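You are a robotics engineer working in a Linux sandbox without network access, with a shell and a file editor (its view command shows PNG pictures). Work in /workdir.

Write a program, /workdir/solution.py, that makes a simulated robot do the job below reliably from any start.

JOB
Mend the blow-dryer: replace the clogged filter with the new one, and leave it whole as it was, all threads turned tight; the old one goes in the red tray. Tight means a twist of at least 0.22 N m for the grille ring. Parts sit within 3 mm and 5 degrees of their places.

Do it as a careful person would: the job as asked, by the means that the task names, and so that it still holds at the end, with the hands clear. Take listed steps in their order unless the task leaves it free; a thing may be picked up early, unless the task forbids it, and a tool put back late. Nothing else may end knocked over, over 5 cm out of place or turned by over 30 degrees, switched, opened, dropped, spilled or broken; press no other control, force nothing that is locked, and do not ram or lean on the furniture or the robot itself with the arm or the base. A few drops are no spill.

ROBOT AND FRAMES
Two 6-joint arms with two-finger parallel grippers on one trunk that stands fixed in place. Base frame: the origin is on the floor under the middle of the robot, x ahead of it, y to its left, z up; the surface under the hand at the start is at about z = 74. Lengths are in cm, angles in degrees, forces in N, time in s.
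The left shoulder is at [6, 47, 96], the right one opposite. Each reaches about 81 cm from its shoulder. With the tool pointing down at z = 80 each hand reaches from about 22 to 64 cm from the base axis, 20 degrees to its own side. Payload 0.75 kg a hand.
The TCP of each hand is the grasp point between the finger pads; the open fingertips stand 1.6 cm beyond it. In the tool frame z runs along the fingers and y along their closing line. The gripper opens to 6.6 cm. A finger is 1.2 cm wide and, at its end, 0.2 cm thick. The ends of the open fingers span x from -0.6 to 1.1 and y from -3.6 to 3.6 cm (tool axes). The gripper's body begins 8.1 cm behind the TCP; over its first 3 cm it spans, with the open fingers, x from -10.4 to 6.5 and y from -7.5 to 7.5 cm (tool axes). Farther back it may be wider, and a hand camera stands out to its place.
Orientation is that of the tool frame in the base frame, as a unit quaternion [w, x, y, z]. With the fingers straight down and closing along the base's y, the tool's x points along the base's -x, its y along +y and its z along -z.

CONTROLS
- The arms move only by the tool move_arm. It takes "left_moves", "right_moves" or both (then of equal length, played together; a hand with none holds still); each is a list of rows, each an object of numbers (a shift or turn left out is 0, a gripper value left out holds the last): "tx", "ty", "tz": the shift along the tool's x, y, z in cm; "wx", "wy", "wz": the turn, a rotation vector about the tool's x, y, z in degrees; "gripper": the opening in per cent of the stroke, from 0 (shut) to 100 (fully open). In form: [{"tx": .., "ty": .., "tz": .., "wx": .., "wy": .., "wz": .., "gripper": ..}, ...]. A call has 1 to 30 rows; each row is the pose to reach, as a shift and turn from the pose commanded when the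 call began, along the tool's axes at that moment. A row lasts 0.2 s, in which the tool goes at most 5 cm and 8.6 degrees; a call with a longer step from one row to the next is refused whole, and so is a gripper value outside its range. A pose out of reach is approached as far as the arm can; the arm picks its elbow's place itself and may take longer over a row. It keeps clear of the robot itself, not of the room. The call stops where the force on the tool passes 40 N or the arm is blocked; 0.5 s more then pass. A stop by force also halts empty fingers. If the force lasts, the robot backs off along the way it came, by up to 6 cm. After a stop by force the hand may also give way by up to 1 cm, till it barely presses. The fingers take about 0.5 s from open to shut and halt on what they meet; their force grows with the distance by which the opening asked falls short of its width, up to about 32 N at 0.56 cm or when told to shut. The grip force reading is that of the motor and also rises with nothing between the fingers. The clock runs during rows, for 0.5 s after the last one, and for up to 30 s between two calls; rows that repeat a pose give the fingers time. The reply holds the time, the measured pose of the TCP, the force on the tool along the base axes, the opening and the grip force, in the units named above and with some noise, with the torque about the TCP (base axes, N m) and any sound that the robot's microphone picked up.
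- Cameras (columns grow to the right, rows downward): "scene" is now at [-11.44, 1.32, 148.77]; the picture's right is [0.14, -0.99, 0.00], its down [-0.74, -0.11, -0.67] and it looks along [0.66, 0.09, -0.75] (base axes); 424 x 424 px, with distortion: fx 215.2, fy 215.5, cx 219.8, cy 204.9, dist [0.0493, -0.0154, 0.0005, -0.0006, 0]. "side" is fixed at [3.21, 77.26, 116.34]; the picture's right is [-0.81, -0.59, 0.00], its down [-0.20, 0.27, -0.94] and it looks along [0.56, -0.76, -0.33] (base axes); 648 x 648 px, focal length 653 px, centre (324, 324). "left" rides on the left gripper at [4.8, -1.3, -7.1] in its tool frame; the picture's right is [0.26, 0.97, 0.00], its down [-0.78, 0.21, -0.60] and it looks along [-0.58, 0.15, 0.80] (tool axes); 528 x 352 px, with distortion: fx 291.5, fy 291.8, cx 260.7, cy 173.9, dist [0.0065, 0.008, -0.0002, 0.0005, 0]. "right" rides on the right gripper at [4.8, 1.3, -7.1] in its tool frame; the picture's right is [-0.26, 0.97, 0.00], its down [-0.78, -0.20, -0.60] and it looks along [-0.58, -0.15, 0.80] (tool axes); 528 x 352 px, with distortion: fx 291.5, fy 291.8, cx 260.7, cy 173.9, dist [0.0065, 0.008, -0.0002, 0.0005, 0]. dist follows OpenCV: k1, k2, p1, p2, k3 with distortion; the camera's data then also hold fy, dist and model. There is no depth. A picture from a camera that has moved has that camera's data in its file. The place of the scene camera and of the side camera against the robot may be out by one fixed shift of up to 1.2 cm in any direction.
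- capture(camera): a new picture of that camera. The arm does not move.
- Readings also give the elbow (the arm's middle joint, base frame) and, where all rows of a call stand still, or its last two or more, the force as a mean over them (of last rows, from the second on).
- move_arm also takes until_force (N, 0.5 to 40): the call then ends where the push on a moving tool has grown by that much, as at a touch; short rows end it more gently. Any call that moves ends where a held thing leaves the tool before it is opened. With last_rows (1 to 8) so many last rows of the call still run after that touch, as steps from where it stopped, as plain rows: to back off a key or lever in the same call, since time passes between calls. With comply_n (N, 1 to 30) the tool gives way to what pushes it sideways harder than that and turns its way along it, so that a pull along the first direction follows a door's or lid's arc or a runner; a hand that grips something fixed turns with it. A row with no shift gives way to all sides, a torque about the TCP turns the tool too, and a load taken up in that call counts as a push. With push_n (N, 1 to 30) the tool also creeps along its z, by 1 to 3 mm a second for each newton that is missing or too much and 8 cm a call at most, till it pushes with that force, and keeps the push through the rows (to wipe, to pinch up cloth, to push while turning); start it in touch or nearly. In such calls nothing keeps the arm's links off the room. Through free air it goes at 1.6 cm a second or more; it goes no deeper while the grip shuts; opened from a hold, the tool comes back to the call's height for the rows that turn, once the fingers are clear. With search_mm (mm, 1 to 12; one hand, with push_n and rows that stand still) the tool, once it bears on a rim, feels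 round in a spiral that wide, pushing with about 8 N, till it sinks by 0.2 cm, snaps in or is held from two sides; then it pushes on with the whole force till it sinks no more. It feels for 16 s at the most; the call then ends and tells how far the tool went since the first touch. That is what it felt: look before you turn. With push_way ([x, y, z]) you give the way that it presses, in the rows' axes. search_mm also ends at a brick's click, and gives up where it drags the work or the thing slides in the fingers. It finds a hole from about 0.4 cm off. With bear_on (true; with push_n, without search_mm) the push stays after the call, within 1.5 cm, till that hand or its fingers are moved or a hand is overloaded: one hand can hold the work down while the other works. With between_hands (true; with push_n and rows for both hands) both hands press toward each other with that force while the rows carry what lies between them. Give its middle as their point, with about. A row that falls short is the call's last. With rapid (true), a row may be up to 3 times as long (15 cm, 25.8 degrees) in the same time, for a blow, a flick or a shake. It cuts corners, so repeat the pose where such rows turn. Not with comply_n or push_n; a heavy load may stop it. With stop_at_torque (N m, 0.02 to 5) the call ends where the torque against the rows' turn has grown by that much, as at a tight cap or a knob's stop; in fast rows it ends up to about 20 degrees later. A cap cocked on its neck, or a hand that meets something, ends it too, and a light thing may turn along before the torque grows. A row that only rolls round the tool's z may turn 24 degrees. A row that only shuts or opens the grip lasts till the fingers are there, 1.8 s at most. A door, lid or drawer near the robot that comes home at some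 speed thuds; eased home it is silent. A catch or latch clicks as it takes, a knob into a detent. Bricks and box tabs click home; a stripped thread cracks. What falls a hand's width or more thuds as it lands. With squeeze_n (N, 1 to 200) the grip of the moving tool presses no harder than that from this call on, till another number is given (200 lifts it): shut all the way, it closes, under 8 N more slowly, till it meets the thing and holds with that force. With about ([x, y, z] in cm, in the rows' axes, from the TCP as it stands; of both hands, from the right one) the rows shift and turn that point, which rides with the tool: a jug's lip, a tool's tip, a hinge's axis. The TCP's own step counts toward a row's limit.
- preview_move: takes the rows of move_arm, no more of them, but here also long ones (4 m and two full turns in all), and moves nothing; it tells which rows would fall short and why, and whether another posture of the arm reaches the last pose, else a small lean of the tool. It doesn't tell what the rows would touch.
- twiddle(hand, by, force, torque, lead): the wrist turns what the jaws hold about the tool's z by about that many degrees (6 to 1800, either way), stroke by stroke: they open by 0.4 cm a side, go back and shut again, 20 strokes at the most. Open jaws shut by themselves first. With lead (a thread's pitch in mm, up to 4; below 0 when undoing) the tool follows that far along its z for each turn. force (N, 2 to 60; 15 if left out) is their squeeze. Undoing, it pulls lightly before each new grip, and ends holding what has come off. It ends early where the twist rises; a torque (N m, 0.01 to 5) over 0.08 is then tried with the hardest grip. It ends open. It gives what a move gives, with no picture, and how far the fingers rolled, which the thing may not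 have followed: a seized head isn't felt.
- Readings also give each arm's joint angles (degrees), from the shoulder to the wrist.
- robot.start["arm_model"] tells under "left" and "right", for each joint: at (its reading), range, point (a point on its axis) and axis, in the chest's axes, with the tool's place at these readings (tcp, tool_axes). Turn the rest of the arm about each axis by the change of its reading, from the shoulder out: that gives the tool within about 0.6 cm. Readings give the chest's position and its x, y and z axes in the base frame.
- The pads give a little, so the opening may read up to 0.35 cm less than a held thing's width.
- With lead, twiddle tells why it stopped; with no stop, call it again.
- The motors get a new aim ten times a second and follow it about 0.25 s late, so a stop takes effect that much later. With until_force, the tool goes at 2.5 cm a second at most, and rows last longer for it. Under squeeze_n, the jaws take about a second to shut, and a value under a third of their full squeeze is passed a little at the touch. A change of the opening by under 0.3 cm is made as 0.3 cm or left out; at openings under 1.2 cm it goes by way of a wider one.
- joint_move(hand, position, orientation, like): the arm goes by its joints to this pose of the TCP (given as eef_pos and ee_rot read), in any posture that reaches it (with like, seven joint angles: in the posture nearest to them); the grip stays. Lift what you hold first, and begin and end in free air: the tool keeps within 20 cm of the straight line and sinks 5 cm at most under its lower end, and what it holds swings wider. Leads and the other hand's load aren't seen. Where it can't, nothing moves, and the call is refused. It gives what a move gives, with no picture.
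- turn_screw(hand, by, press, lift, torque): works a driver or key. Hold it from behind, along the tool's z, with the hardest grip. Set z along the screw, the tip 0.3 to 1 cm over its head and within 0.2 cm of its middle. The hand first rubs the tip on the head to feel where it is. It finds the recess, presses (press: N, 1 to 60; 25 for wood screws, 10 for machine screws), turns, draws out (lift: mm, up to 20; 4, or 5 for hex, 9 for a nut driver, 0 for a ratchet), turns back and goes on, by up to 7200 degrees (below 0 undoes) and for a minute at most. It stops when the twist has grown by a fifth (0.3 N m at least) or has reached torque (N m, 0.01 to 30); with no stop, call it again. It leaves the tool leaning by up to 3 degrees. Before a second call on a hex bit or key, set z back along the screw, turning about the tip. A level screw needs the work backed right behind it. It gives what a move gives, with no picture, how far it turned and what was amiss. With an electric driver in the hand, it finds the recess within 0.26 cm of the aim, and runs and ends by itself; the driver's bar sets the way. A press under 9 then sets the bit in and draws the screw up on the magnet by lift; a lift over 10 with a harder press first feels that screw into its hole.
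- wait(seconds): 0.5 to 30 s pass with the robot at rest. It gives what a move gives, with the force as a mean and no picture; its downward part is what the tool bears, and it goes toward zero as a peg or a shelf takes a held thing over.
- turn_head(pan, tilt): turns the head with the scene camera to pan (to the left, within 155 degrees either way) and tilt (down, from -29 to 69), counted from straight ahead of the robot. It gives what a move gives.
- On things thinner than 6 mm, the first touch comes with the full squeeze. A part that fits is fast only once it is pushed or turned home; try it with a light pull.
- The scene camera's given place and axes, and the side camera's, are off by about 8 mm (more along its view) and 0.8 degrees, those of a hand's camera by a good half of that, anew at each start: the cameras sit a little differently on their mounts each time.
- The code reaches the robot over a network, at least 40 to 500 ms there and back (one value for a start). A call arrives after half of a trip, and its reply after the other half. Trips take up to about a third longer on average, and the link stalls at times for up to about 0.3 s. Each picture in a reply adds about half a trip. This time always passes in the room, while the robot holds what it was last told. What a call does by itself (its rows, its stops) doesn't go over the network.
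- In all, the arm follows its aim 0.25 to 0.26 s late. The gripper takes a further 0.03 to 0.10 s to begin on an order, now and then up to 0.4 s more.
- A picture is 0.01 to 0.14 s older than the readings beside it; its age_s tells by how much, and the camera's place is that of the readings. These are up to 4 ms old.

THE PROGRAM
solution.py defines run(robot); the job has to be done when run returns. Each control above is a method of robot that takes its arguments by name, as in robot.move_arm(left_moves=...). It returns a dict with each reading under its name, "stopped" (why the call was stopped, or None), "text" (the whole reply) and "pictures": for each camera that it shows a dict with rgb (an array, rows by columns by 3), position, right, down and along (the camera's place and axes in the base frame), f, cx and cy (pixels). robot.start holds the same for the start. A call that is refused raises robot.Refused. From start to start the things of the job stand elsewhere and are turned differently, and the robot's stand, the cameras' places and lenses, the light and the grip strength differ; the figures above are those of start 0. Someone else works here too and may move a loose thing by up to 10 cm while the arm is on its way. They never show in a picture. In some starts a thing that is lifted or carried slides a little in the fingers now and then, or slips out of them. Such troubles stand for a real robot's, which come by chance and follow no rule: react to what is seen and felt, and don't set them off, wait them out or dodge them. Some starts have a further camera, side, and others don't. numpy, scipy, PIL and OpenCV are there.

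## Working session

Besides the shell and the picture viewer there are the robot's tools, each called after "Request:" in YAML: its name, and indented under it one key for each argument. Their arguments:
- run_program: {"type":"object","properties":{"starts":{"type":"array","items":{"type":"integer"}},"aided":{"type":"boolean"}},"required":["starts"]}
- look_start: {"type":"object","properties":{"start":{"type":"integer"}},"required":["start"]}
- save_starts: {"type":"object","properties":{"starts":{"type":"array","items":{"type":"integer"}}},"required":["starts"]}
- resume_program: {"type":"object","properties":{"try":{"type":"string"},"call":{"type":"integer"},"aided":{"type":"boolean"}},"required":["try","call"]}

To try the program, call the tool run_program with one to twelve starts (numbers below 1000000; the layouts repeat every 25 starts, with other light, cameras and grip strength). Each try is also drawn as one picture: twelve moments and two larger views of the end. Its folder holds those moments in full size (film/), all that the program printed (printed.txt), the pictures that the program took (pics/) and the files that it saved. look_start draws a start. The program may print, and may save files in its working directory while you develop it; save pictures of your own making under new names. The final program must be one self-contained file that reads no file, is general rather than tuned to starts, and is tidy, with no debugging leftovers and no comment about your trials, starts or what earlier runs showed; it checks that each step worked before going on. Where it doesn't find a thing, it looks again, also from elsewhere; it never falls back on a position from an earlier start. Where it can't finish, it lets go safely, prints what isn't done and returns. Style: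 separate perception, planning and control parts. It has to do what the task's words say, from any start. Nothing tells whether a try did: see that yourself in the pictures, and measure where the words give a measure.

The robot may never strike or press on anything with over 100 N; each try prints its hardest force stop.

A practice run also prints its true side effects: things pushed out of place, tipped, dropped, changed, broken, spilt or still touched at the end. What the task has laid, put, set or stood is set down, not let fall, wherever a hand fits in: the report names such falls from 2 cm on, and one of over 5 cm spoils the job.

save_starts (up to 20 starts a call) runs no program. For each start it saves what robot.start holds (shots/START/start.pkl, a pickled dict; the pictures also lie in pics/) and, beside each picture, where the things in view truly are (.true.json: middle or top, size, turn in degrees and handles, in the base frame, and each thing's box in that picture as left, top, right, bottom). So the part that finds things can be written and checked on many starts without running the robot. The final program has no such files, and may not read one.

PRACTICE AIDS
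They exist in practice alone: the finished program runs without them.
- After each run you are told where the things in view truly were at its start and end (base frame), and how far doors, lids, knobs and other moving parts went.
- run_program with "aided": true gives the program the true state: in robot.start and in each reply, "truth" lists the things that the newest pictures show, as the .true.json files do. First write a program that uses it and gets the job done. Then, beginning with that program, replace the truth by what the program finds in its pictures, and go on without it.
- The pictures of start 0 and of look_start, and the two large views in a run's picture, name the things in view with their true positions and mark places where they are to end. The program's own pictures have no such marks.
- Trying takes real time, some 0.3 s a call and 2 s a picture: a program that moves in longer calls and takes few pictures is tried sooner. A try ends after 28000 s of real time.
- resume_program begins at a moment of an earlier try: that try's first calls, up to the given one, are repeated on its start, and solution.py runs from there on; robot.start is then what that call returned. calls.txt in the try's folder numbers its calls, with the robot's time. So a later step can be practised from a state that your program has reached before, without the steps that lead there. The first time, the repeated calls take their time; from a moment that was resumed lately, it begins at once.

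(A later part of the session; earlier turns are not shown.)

View /workdir/tmp/a.png

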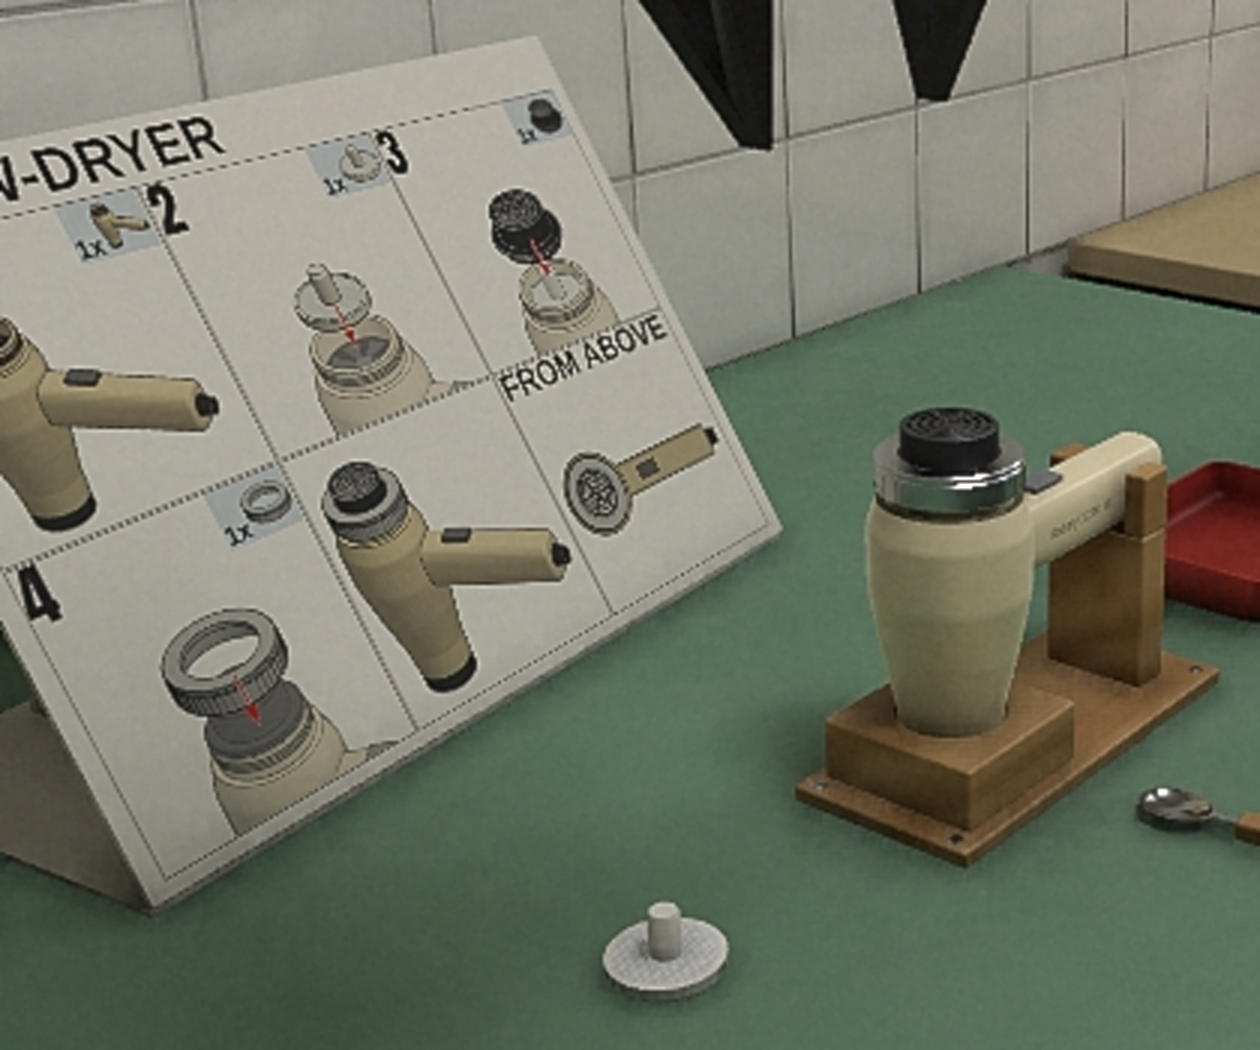

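View /workdir/tmp/b.png

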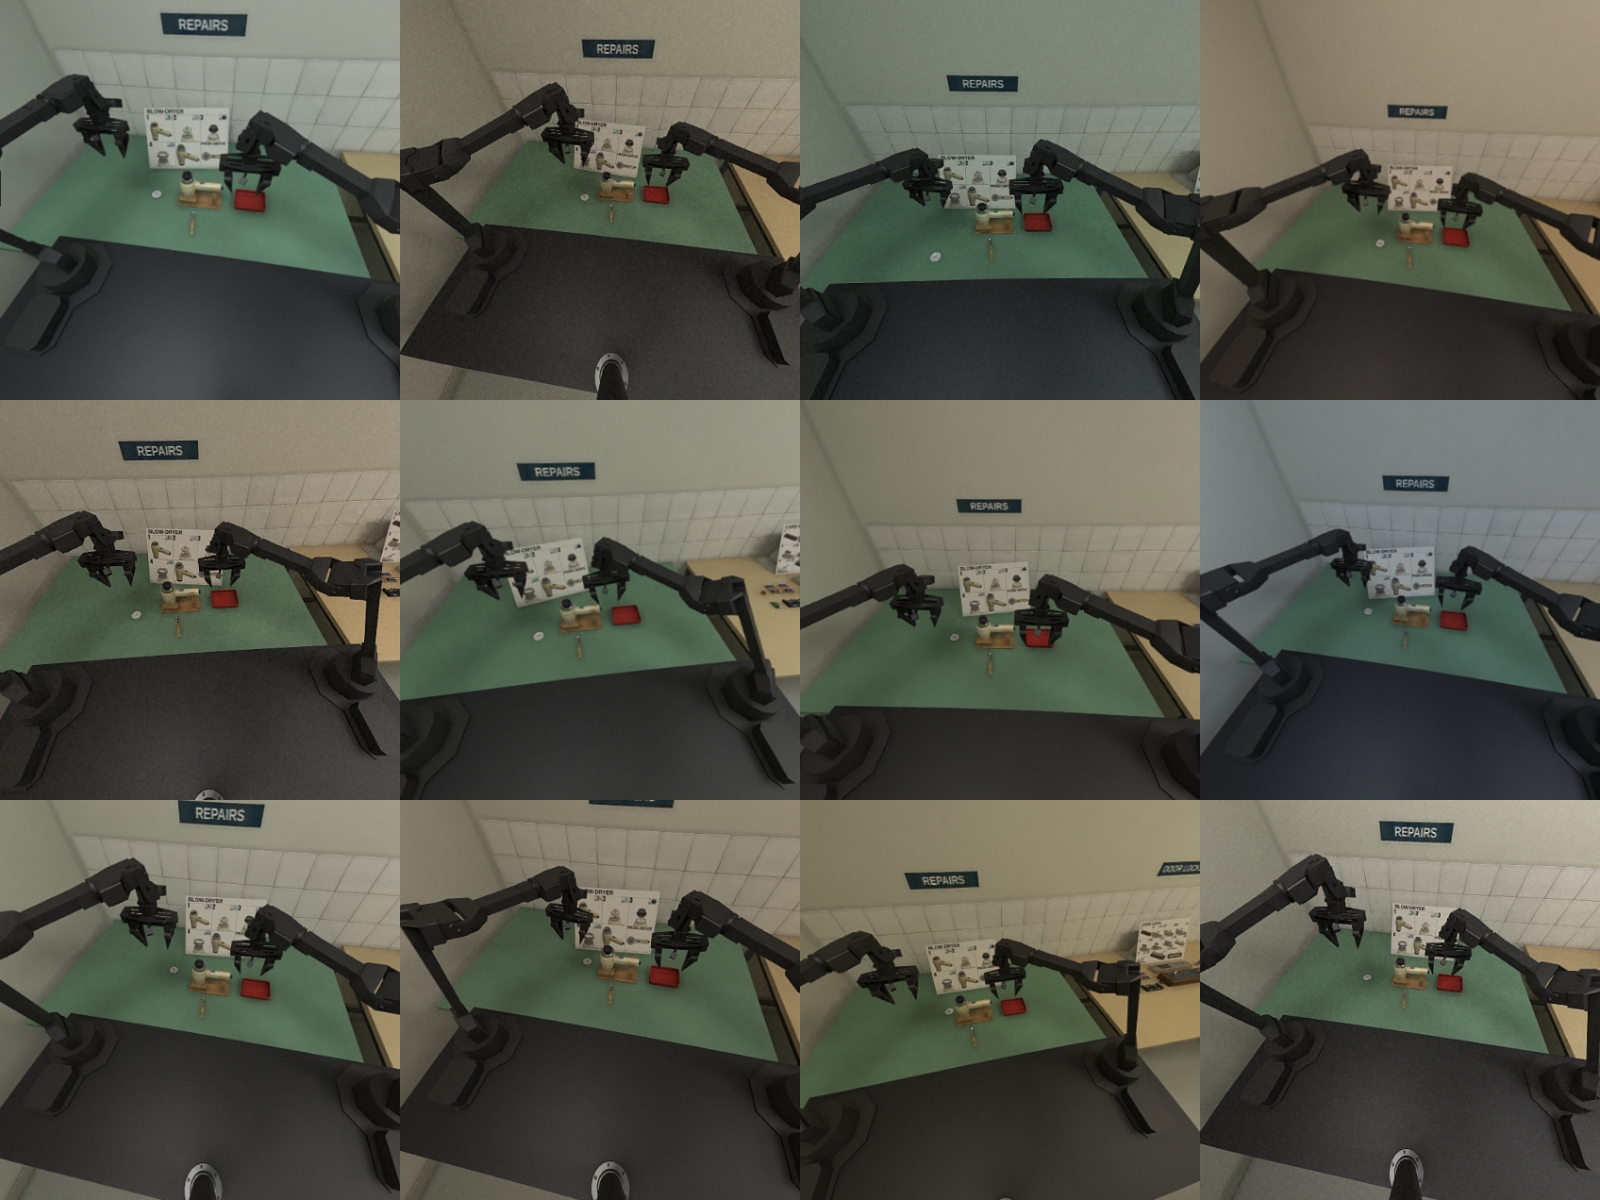

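View /workdir/tmp/c.png

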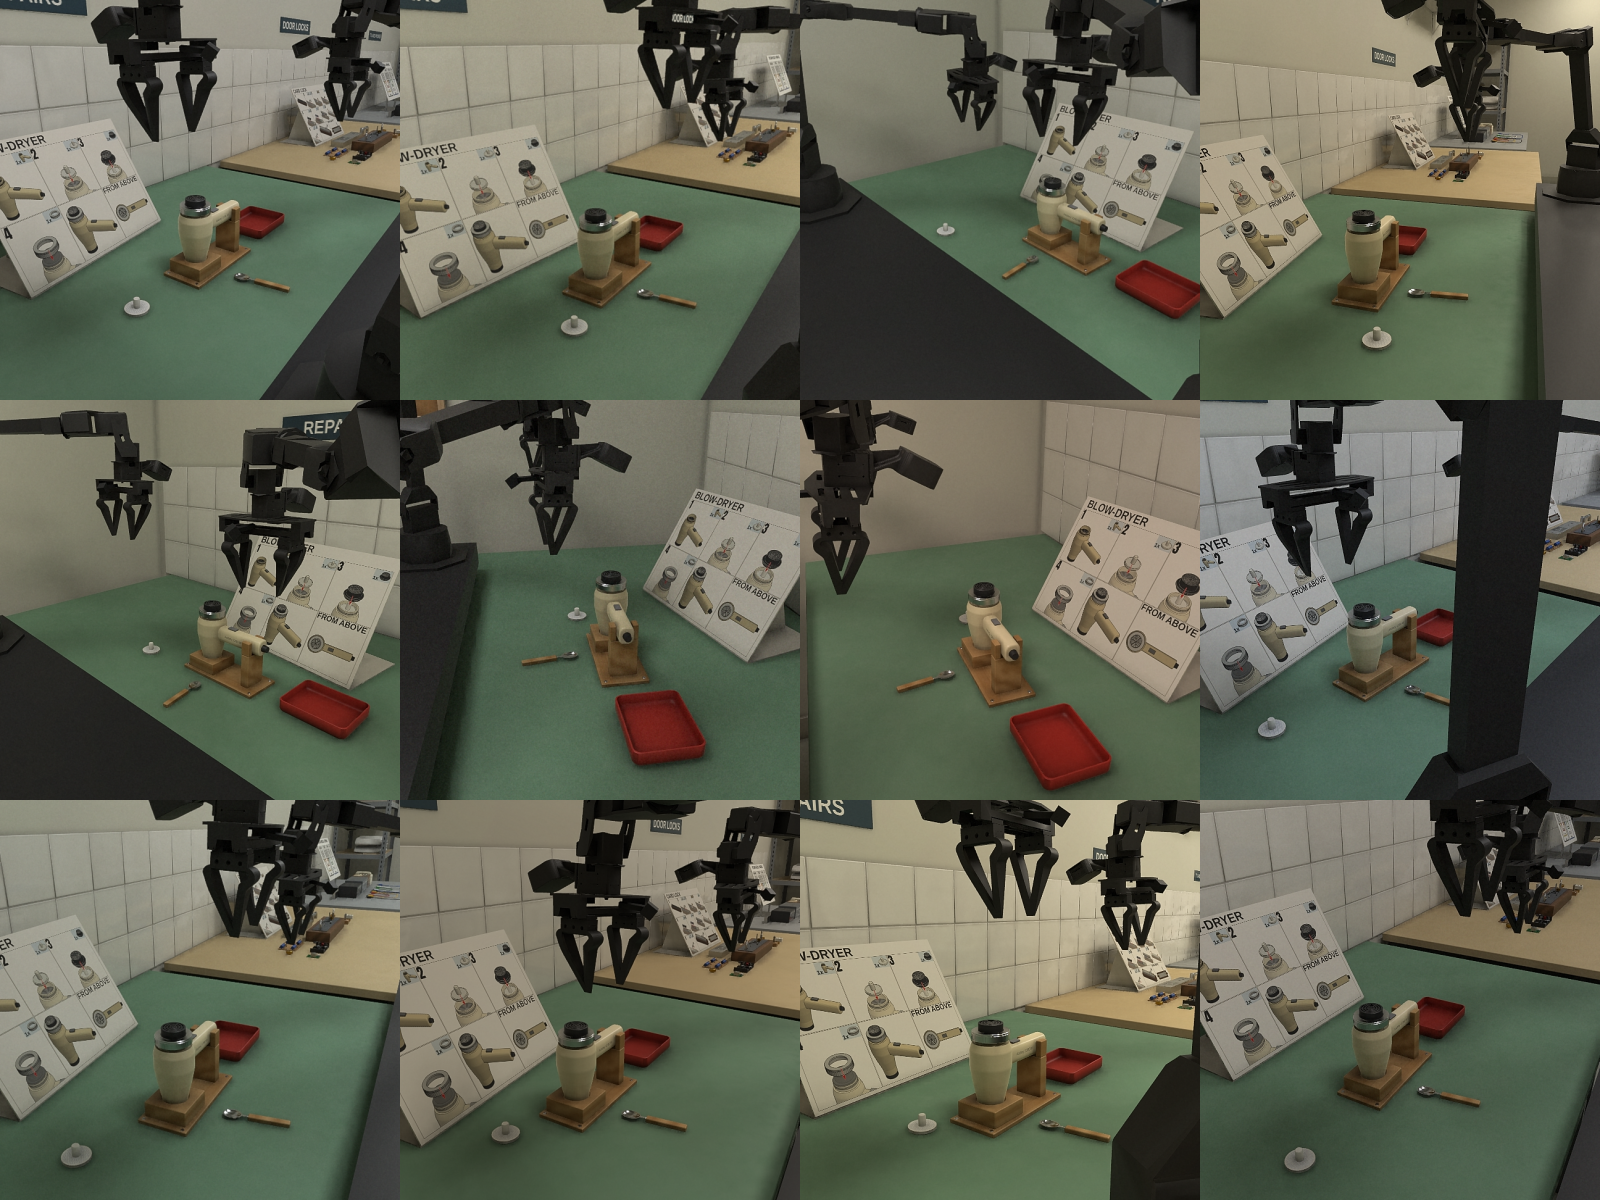

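View /workdir/tmp/d.png

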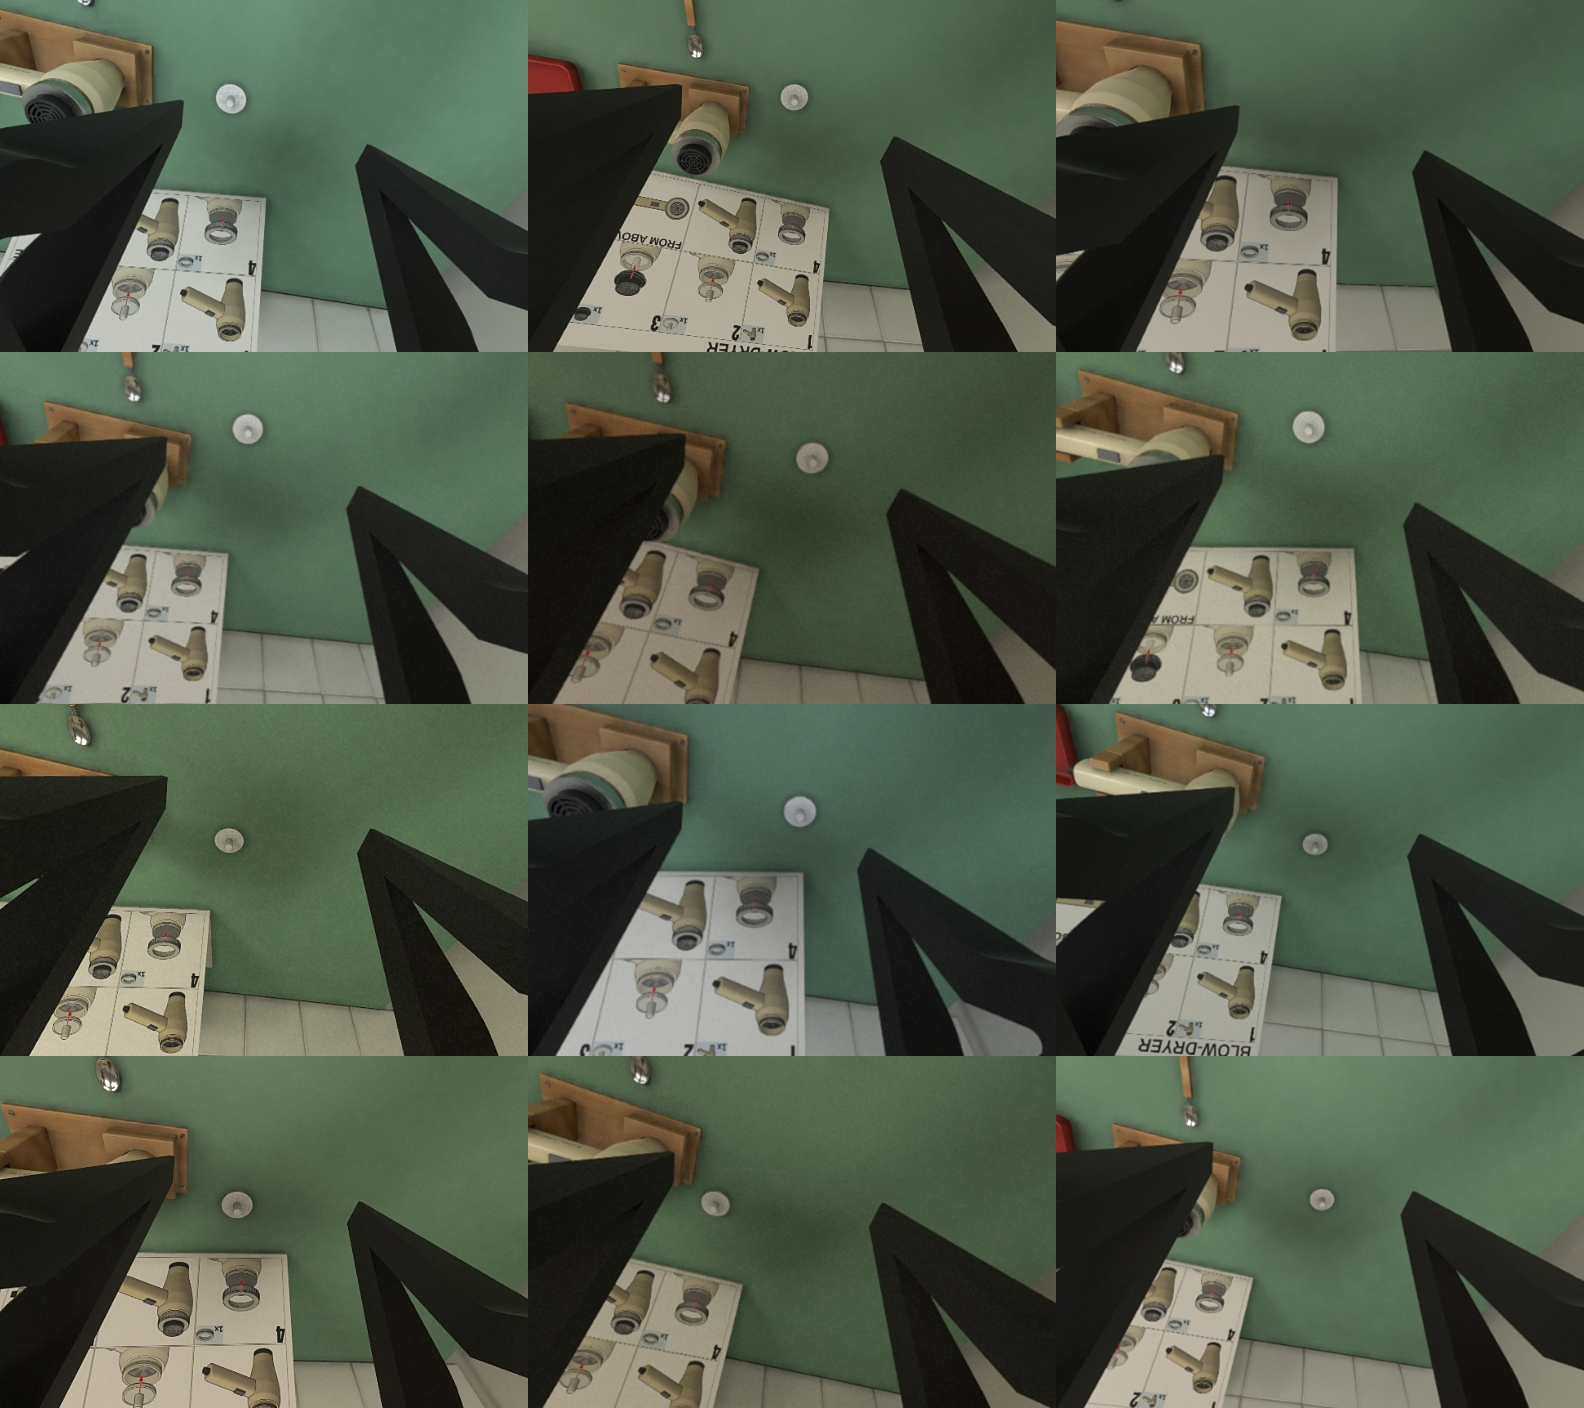

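```bash
cd /workdir; mkdir -p dev; cat > dev/base0.py <<'E'
import numpy as np, pickle, time, cv2
from scipy.spatial.transform import Rotation as Rot
LOG=[]
def Rq(q): return Rot.from_quat([q[1],q[2],q[3],q[0]]).as_matrix()
DOWN=np.diag([-1.,1.,-1.])
def Rz(a): return Rot.from_euler('z',a,degrees=True).as_matrix()
def Rv(v): return Rot.from_rotvec(v,degrees=True).as_matrix()
class Bot:
    def __init__(s,robot): s.r=robot; s.last=robot.start; LOG.append(('start',None,robot.start))
    def call(s,name,tag='',**k):
        t=time.time(); o=getattr(s.r,name)(**k)
        LOG.append((name+':'+tag,k,dict(o)))
        if 'left_eef_pos' in o: s.last=o
        if o.get('stopped'): print('STOP',name,tag,o['stopped'])
        return o
    def pose(s,h): return np.array(s.last[h+'_eef_pos']),Rq(s.last[h+'_ee_rot'])
    def rel(s,h,d,w=(0,0,0),grip=None,step=3.,hold=0,tag='',**k):
        p,R=s.pose(h); t=R.T@np.array(d,float); w=R.T@np.array(w,float)
        n=int(max(1,np.ceil(np.linalg.norm(t)/step),np.ceil(np.linalg.norm(w)/7)))
        rows=[]
        for i in list(range(1,n+1))+[n]*hold:
            r=dict(zip(('tx','ty','tz','wx','wy','wz'),map(float,np.r_[t,w]*i/n)))
            if grip is not None: r['gripper']=grip
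            rows.append(r)
        return s.call('move_arm',tag,**{h+'_moves':rows},**k)
    def goto(s,h,P,Rt,it=2,**k):
        for i in range(it):
            p,R=s.pose(h)
            o=s.rel(h,np.array(P)-p,Rot.from_matrix(Rt@R.T).as_rotvec(degrees=True),**k)
            p,R=s.pose(h)
            print(h,'goto',np.round(P,1),'err',np.round(p-P,2),np.round(Rot.from_matrix(R@Rt.T).as_rotvec(degrees=True),2),'F',o[h+'_contact_force'],o[h+'_wrist_torque'],'t',o['time'])
        return o
    def cap(s,c,tag=''): return s.call('capture',tag,camera=c)
def save():
    pickle.dump(LOG,open('log.pkl','wb'))
E
cat > dev/e1.py <<'E'
def run(robot):
    b=Bot(robot)
    try:
        T={t['name']:t for t in robot.start['truth']}
        c=np.array(T['grille ring']['centre'])
        o=b.rel('left',[0,0,0],grip=50); print(o['text']); print(o.keys(), list(o['pictures']))
        o=b.cap('left'); print(o['text']); print(o.keys())
        b.goto('left',[32,45,90],DOWN)
        for g in (100,75,50,25,0):
            b.rel('left',[0,0,0],grip=g,hold=3); b.cap('left',f'grip{g}')
        b.rel('left',[0,0,0],grip=100)
        b.goto('left',[38,30,102],DOWN)
        for P,yaw in (([-10,0,14],0),([-5,0,10],0),([0,0,10],0),([0,0,6],0),([0,0,6],-45),([0,0,6],-90),([0,0,6],0),([0,0,6],45),([0,0,6],90),([0,0,6],0)):
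            b.goto('left',c+P,Rz(yaw)@DOWN,it=3); b.cap('left','view'); b.cap('side')
    finally: save()
E
cat dev/base0.py dev/e1.py > solution.py
```

```text
(no output)
```

Request:
run_program:
  starts: [0]
  aided: true

```text
start 0: the program ran to its end; ended at 75 s after 67 calls; force stops 0; side effects: none; picture: runs/003_start0/film.png
truly, at the start (base frame, cm): new filter middle [48.6, 36.4, 75.2], turned -75.0 degrees; black grille middle [48.1, 20.0, 89.1], turned -90.0 degrees; grille ring middle [48.1, 20.0, 88.4], turned -90.0 degrees; scrap top [50.1, -8.0, 74.4], turned -90.0 degrees; cream dryer housing middle [48.1, 14.4, 81.7], turned -90.0 degrees; wood-handled spoon middle [35.1, 16.0, 74.4], turned -82.0 degrees; red tray middle [50.1, -8.0, 75.3], turned -90.0 degrees
truly, at the end (base frame, cm): new filter middle [48.6, 36.4, 75.2], turned -75.0 degrees; black grille middle [48.1, 20.0, 89.1], turned -90.0 degrees; grille ring middle [48.1, 20.0, 88.4], turned -90.0 degrees; clogged filter middle [48.1, 20.0, 88.4], turned -90.0 degrees; scrap top [50.1, -8.0, 74.4], turned -90.0 degrees; cream dryer housing middle [48.1, 14.4, 81.7], turned -90.0 degrees; wood-handled spoon middle [35.1, 16.0, 74.4], turned -82.0 degrees; leaflet middle [78.6, 26.3, 87.3], turned -82.0 degrees; red tray middle [50.1, -8.0, 75.3], turned -90.0 degrees
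03  0.04] [-0.34  0.23  0.  ] F [-2.5, 0.9, 0.0] [-0.05, -0.1, 0.02] t 34.0
left goto [48.1 20.  94.4] err [0.13 0.2  0.38] [ 0.23 -0.23  0.  ] F [0.9, -0.4, 1.4] [0.04, 0.13, 0.0] t 36.4
left goto [48.1 20.  94.4] err [0.07 0.08 0.03] [ 0.   -0.11  0.  ] F [0.4, 0.0, 2.3] [0.09, 0.09, -0.04] t 37.4
left goto [48.1 20.  94.4] err [-0.06 -0.01 -0.06] [0. 0. 0.] F [1.5, 0.0, 2.6] [0.1, 0.13, -0.02] t 38.4
left goto [48.1 20.  94.4] err [-0.17 -0.12 -0.24] [0.04 0.11 0.84] F [-0.5, 0.1, 1.2] [0.01, 0.0, 0.02] t 41.7
left goto [48.1 20.  94.4] err [-0.13 -0.15 -0.08] [ 0.09  0.21 -0.54] F [-5.5, 3.7, -0.5] [-0.06, -0.06, -0.02] t 42.7
left goto [48.1 20.  94.4] err [ 0.   -0.04 -0.02] [ 0.09  0.21 -0.43] F [-5.8, 2.9, -1.6] [-0.04, -0.11, 0.0] t 43.8
left goto [48.1 20.  94.4] err [ 0.1   0.07 -0.32] [0.  0.  0.4] F [2.0, -1.2, 1.2] [0.09, 0.12, -0.02] t 47.1
left goto [48.1 20.  94.4] err [ 0.09  0.08 -0.34] [-0.    0.16 -0.  ] F [2.6, -1.4, 0.8] [-0.01, -0.07, 0.01] t 48.1
left goto [48.1 20.  94.4] err [ 0.    0.13 -0.33] [ 0.08  0.24 -0.  ] F [3.5, -1.7, 0.6] [-0.06, -0.14, -0.01] t 49.1
left goto [48.1 20.  94.4] err [-0.13  0.03 -0.08] [ 0.34  0.34 -0.34] F [-0.8, 1.0, -1.6] [-0.05, -0.13, -0.02] t 53.6
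left goto [48.1 20.  94.4] err [-0.04 -0.03  0.15] [0.23 0.23 0.  ] F [-2.2, 0.7, -1.2] [0.0, -0.03, -0.02] t 54.8
left goto [48.1 20.  94.4] err [ 0.1  -0.14 -0.14] [-0.23 -0.23  0.23] F [3.9, -2.5, 0.0] [0.06, 0.06, 0.01] t 55.8
left goto [48.1 20.  94.4] err [-0.05 -0.08 -0.15] [-0.04  0.11 -0.33] F [4.7, -4.2, 1.9] [0.06, 0.09, -0.03] t 59.0
left goto [48.1 20.  94.4] err [-0.05 -0.06 -0.15] [-0.04  0.11 -0.23] F [2.2, -1.6, -0.7] [-0.05, -0.09, -0.02] t 60.1
left goto [48.1 20.  94.4] err [-0.05  0.03  0.15] [0.17 0.19 0.18] F [3.4, -2.8, -0.6] [0.02, 0.11, -0.03] t 61.3
left goto [48.1 20.  94.4] err [0.03 0.03 0.17] [ 0.16 -0.   -0.16] F [1.6, -0.6, 0.0] [0.05, 0.08, 0.02] t 64.7
left goto [48.1 20.  94.4] err [0.12 0.   0.06] [-0.08 -0.24  0.32] F [5.1, -2.5, 1.5] [0.1, 0.08, 0.01] t 65.8
left goto [48.1 20.  94.4] err [-0.01  0.07 -0.26] [ 0.08 -0.08  0.32] F [5.5, -4.2, 0.1] [0.1, 0.1, 0.01] t 66.8
left goto [48.1 20.  94.4] err [-0.16  0.04 -0.09] [-0.23  0.46  0.11] F [0.6, -0.3, -2.2] [-0.02, -0.04, 0.0] t 71.4
left goto [48.1 20.  94.4] err [ 0.05 -0.02  0.25] [-0.34 -0.11 -0.11] F [-2.8, 2.0, -2.0] [-0.11, -0.16, 0.02] t 72.5
left goto [48.1 20.  94.4] err [0.17 0.1  0.27] [ 0.   -0.46 -0.11] F [0.1, -0.4, -1.5] [-0.11, -0.05, 0.01] t 73.5
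```

```bash
cd /workdir; ls runs/003_start0 runs/003_start0/pics | head -40; head -c 6000 runs/003_start0/printed.txt; head -5 runs/003_start0/calls.txt
```

```text
runs/003_start0:
calls.txt
film
film.png
log.pkl
pics
printed.txt
solution.py

runs/003_start0/pics:
000_left.json
000_left.png
000_right.json
000_right.png
000_scene.json
000_scene.png
000_side.json
000_side.png
002_left.json
002_left.png
007_left.json
007_left.png
009_left.json
009_left.png
011_left.json
011_left.png
014_left.json
014_left.png
016_left.json
016_left.png
025_left.json
025_left.png
026_side.json
026_side.png
031_left.json
031_left.png
032_side.json
032_side.png
036_left.json
036_left.png
time: 1.1
left_eef_pos: [36.57, 39.94, 108.4]
left_ee_rot: [-0.004, 0.0, 1.0, 0.001]
left_contact_force: [0.0, -0.6, 1.8]
left_mean force: [0.78, -0.46, 0.73]
left_wrist_torque: [0.07, 0.11, 0.03]
left_gripper_width: 3.3
left_grasp_force: 0.2
left_joint angles: [13.0, -8.2, 0.0, 94.8, 0.0, 94.0, 12.9]
left_elbow: [7.61, 46.6, 126.5]
right_eef_pos: [28.9, -2.9, 105.94]
right_ee_rot: [-0.003, -0.001, 1.0, -0.008]
right_contact_force: [1.6, 2.6, 1.4]
right_mean force: [1.6, 2.89, 1.92]
right_wrist_torque: [-0.02, 0.02, 0.04]
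right_gripper_width: 6.59
right_grasp_force: 0.0
right_joint angles: [62.6, 32.1, 0.0, 43.1, -0.1, 105.7, 62.4]
right_elbow: [15.7, -28.38, 118.22]
left joints allow a turn about the tool's z of: [180.0, -160.0]
chest position: [0.0, 0.0, 96.0]
chest axes: [[1.0, 0.0, 0.0], [0.0, 1.0, 0.0], [0.0, 0.0, 1.0]]
head pan, tilt: [8.1, 48.3]
dict_keys(['stopped', 'text', 'time', 'left_eef_pos', 'left_ee_rot', 'left_contact_force', 'left_mean force', 'left_wrist_torque', 'left_gripper_width', 'left_grasp_force', 'left_joint angles', 'left_elbow', 'right_eef_pos', 'right_ee_rot', 'right_contact_force', 'right_mean force', 'right_wrist_torque', 'right_gripper_width', 'right_grasp_force', 'right_joint angles', 'right_elbow', "left joints allow a turn about the tool's z of", 'chest position', 'chest axes', 'head pan, tilt', 'truth', 'pictures']) []
taken
dict_keys(['stopped', 'text', 'taken', 'truth', 'pictures'])
left goto [32 45 90] err [ 0.25 -0.04  0.48] [-0.11 -0.57 -0.23] F [-0.9, -1.5, 2.5] [0.05, 0.11, 0.0] t 3.9
left goto [32 45 90] err [ 0.05  0.03 -0.07] [-0.23 -0.57 -0.11] F [0.4, 0.9, 2.4] [0.04, 0.14, -0.02] t 4.9
left goto [ 38  30 102] err [ 0.    0.39 -0.25] [0.   0.11 0.11] F [-2.9, 1.5, -1.6] [-0.06, -0.08, -0.01] t 20.4
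left goto [ 38  30 102] err [ 0.02 -0.13  0.09] [0.   0.11 0.  ] F [-3.8, 1.7, -1.4] [-0.08, -0.12, -0.02] t 21.4
left goto [ 38.1  20.  102.4] err [-0.29 -0.02 -0.02] [-0.11  0.23 -0.46] F [-3.6, 3.2, -1.8] [-0.08, -0.11, -0.02] t 23.0
left goto [ 38.1  20.  102.4] err [ 0.01 -0.09  0.02] [ 0.46 -0.34  0.  ] F [-3.8, 3.8, -2.0] [-0.08, -0.1, 0.0] t 24.1
left goto [ 38.1  20.  102.4] err [-0.06 -0.2   0.01] [0. 0. 0.] F [-4.6, 3.0, -2.2] [-0.02, -0.08, 0.0] t 25.1
left goto [43.1 20.  98.4] err [-0.13  0.19  0.05] [0.34 0.46 0.  ] F [-4.1, 3.4, -0.8] [0.15, 0.08, 0.03] t 27.6
left goto [43.1 20.  98.4] err [ 0.15 -0.05 -0.03] [-0.46  0.    0.11] F [-3.9, 2.1, 0.1] [0.09, 0.1, 0.01] t 28.6
left goto [43.1 20.  98.4] err [0.22 0.   0.  ] [-0.23 -0.11  0.11] F [1.1, -0.2, 0.8] [0.08, 0.14, -0.03] t 29.6
left goto [48.1 20.  98.4] err [-0.27 -0.09 -0.16] [ 0.11 -0.23 -0.11] F [-5.6, 4.8, -0.6] [-0.08, -0.06, 0.04] t 31.9
left goto [48.1 20.  98.4] err [ 0.14 -0.04  0.03] [ 0.23 -0.11  0.  ] F [-6.5, 4.0, -3.3] [-0.07, -0.09, 0.0] t 32.9
left goto [48.1 20.  98.4] err [ 0.17 -0.03  0.04] [-0.34  0.23  0.  ] F [-2.5, 0.9, 0.0] [-0.05, -0.1, 0.02] t 34.0
left goto [48.1 20.  94.4] err [0.13 0.2  0.38] [ 0.23 -0.23  0.  ] F [0.9, -0.4, 1.4] [0.04, 0.13, 0.0] t 36.4
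left goto [48.1 20.  94.4] err [0.07 0.08 0.03] [ 0.   -0.11  0.  ] F [0.4, 0.0, 2.3] [0.09, 0.09, -0.04] t 37.4
left goto [48.1 20.  94.4] err [-0.06 -0.01 -0.06] [0. 0. 0.] F [1.5, 0.0, 2.6] [0.1, 0.13, -0.02] t 38.4
left goto [48.1 20.  94.4] err [-0.17 -0.12 -0.24] [0.04 0.11 0.84] F [-0.5, 0.1, 1.2] [0.01, 0.0, 0.02] t 41.7
left goto [48.1 20.  94.4] err [-0.13 -0.15 -0.08] [ 0.09  0.21 -0.54] F [-5.5, 3.7, -0.5] [-0.06, -0.06, -0.02] t 42.7
left goto [48.1 20.  94.4] err [ 0.   -0.04 -0.02] [ 0.09  0.21 -0.43] F [-5.8, 2.9, -1.6] [-0.04, -0.11, 0.0] t 43.8
left goto [48.1 20.  94.4] err [ 0.1   0.07 -0.32] [0.  0.  0.4] F [2.0, -1.2, 1.2] [0.09, 0.12, -0.02] t 47.1
left goto [48.1 20.  94.4] err [ 0.09  0.08 -0.34] [-0.    0.16 -0.  ] F [2.6, -1.4, 0.8] [-0.01, -0.07, 0.01] t 48.1
left goto [48.1 20.  94.4] err [ 0.    0.13 -0.33] [ 0.08  0.24 -0.  ] F [3.5, -1.7, 0.6] [-0.06, -0.14, -0.01] t 49.1
left goto [48.1 20.  94.4] err [-0.13  0.03 -0.08] [ 0.34  0.34 -0.34] F [-0.8, 1.0, -1.6] [-0.05, -0.13, -0.02] t 53.6
left goto [48.1 20.  94.4] err [-0.04 -0.03  0.15] [0.23 0.23 0.  ] F [-2.2, 0.7, -1.2] [0.0, -0.03, -0.02] t 54.8
left goto [48.1 20.  94.4] err [ 0.1  -0.14 -0.14] [-0.23 -0.23  0.23] F [3.9, -2.5, 0.0] [0.06, 0.06, 0.01] t 55.8
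left goto [48.1 20.  94.4] err [-0.05 -0.08 -0.15] [-0.04  0.11 -0.33] F [4.7, -4.2, 1.9] [0.06, 0.09, -0.03] t 59.0
left goto [48.1 20.  94.4] err [-0.05 -0.06 -0.15] [-0.04  0.11 -0.23] F [2.2, -1.6, -0.7] [-0.05, -0.09, -0.02] t 60.1
left goto [48.1 20.  94.4] err [-0.05  0.03  0.15] [0.17 0.19 0.18] F [3.4, -2.8, -0.6] [0.02, 0.11, -0.03] t 61.3
left goto [48.1 20.  94.4] err [0.03 0.03 0.17] [ 0.16 -0.   -0.16] F [1.6, -0.6, 0.0] [0.05, 0.08, 0.02] t 64.7
left goto [48.1 20.  94.4] err [0.12 0.   0.06] [-0.08 -0.24  0.32] F [5.1, -2.5, 1.5] [0.1, 0.08, 0.01] t 65.8
left goto [48.1 20.  94.4] err [-0.01  0.07 -0.26] [ 0.08 -0.08  0.32] F [5.5, -4.2, 0.1] [0.1, 0.1, 0.01] t 66.8
left goto [48.1 20.  94.4] err [-0.16  0.04 -0.09] [-0.23  0.46  0.11] F [0.6, -0.3, -2.2] [-0.02, -0.04, 0.0] t 71.4
left goto [48.1 20.  94.4] err [ 0.05 -0.02  0.25] [-0.34 -0.11 -0.11] F [-2.8, 2.0, -2.0] [-0.11, -0.16, 0.02] t 72.5
left goto [48.1 20.  94.4] err [0.17 0.1  0.27] [ 0.   -0.46 -0.11] F [0.1, -0.4, -1.5] [-0.11, -0.05, 0.01] t 73.5
1 1.1 s move_arm
2 1.5 s capture
3 3.9 s move_arm
4 4.9 s move_arm
5 6.8 s move_arm
```

View /workdir/runs/003_start0/film.png

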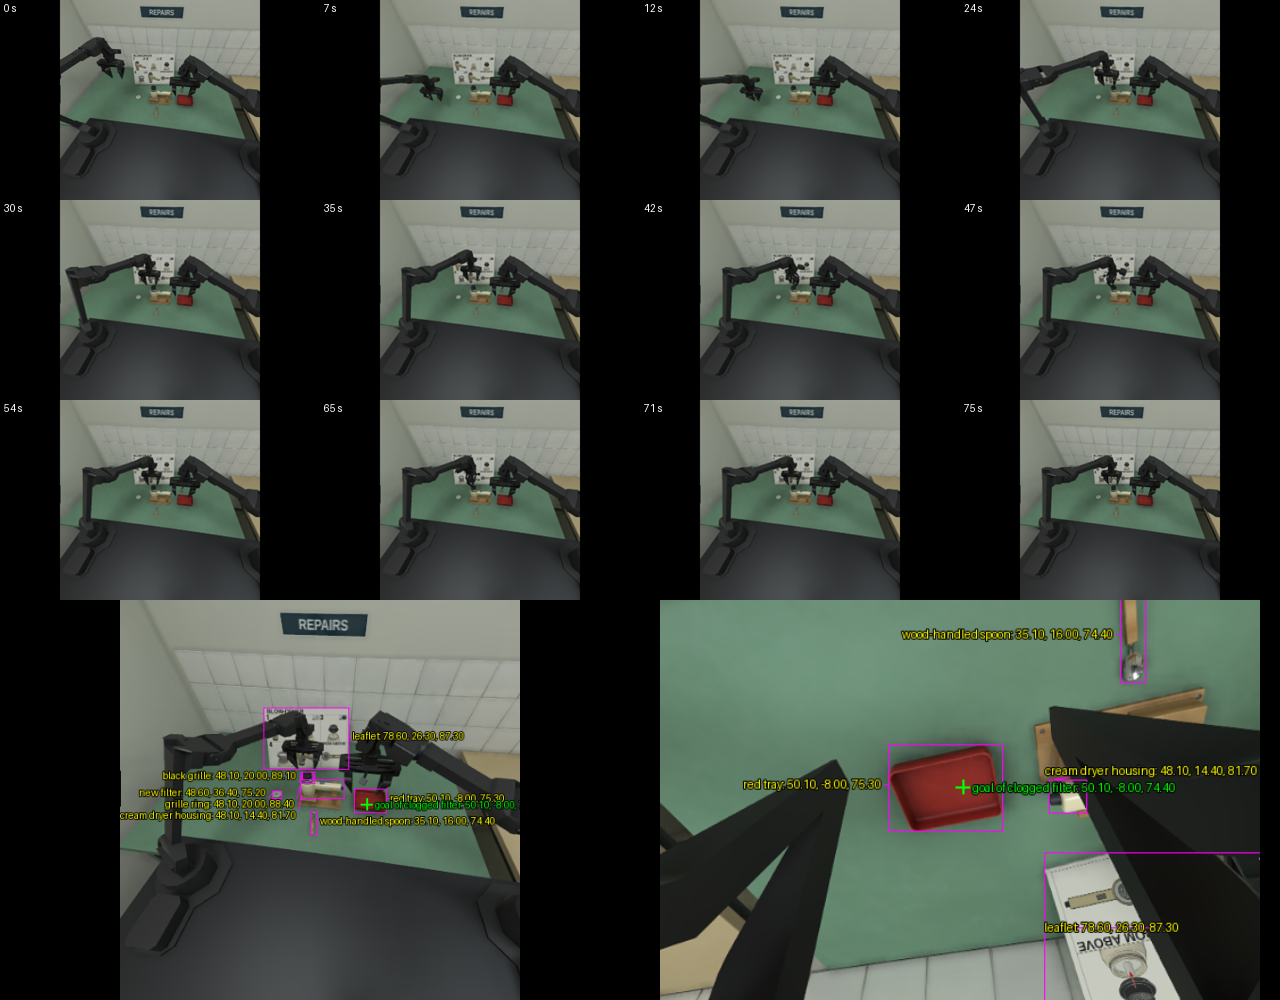

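```bash
cd /workdir; cat > dev/u.py <<'E'
import pickle,cv2,numpy as np,glob,sys
def load(run):
    d=sorted(glob.glob(f'/workdir/runs/{int(run):03d}_*'))[0]
    return pickle.load(open(d+'/log.pkl','rb'))
def pics(L,cam=None,tag=None):
    out=[];last=None
    for i,(n,k,o) in enumerate(L):
        if 'left_eef_pos' in o: last=o
        for c,p in o.get('pictures',{}).items():
            if (cam is None or c==cam) and (tag is None or tag in n):
                p=dict(p); p['read']=last; p['i']=i; p['tag']=n; p['cam']=c; p['truth']=o.get('truth'); out.append(p)
    return out
def sheet(ims,cols,path,scale=1):
    ims=[cv2.resize(i,None,fx=scale,fy=scale,interpolation=cv2.INTER_CUBIC if scale>1 else cv2.INTER_AREA) for i in ims]
    h=max(i.shape[0] for i in ims);w=max(i.shape[1] for i in ims)
    rows=(len(ims)+cols-1)//cols
    S=np.zeros((rows*h,cols*w,3),np.uint8)
    for k,i in enumerate(ims): S[k//cols*h:k//cols*h+i.shape[0],k%cols*w:k%cols*w+i.shape[1]]=i
    cv2.imwrite(path,S[...,::-1])
E
python3 -c "
import sys; sys.path.insert(0,'dev')
from u import *
L=load(3)
P=pics(L,'left','grip')+pics(L,'left','view')
P=[P[i] for i in (0,2,4,5,6,7,8,9,10,12,13,14)]
sheet([p['rgb'] for p in P],3,'tmp/a.png')
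print(P[-1]['truth'])
"
```

```text
[{'name': 'new filter', 'centre': [48.6, 36.4, 75.2], 'size': [4.4, 4.4, 2.4], 'yaw': -75.0, 'tilt': 0, 'foot_top_z': [74.0, 76.4]}, {'name': 'black grille', 'centre': [48.1, 20.0, 89.1], 'size': [5.2, 5.2, 2.4], 'yaw': -90.0, 'tilt': 0, 'foot_top_z': [87.9, 90.3]}, {'name': 'grille ring', 'centre': [48.1, 20.0, 88.4], 'size': [6.0, 6.0, 1.4], 'yaw': -90.0, 'tilt': 0, 'foot_top_z': [87.7, 89.1]}, {'name': 'clogged filter', 'centre': [48.1, 20.0, 88.4], 'size': [4.4, 4.4, 2.4], 'yaw': -90.0, 'tilt': 0, 'foot_top_z': [87.2, 89.6]}, {'name': 'scrap', 'top': [50.1, -8.0, 74.4], 'size': [13.4, 10.4], 'yaw': -90.0}, {'name': 'cream dryer housing', 'centre': [48.1, 14.4, 81.7], 'size': [17.9, 6.8, 13.7], 'yaw': -90.0, 'tilt': 0, 'foot_top_z': [74.8, 88.5]}, {'name': 'wood-handled spoon', 'centre': [35.1, 16.0, 74.4], 'size': [2.4, 11.4, 0.9], 'yaw': -82.0, 'tilt': 0, 'foot_top_z': [74.0, 74.9]}, {'name': 'leaflet', 'centre': [78.6, 26.3, 87.3], 'size': [42.0, 19.3, 26.5], 'yaw': -82.0, 'tilt': 0, 'foot_top_z': [74.0, 100.5]}, {'name': 'red tray', 'centre': [50.1, -8.0, 75.3], 'size': [14.0, 11.0, 2.6], 'yaw': -90.0, 'tilt': 0, 'foot_top_z': [74.0, 76.6]}]
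```

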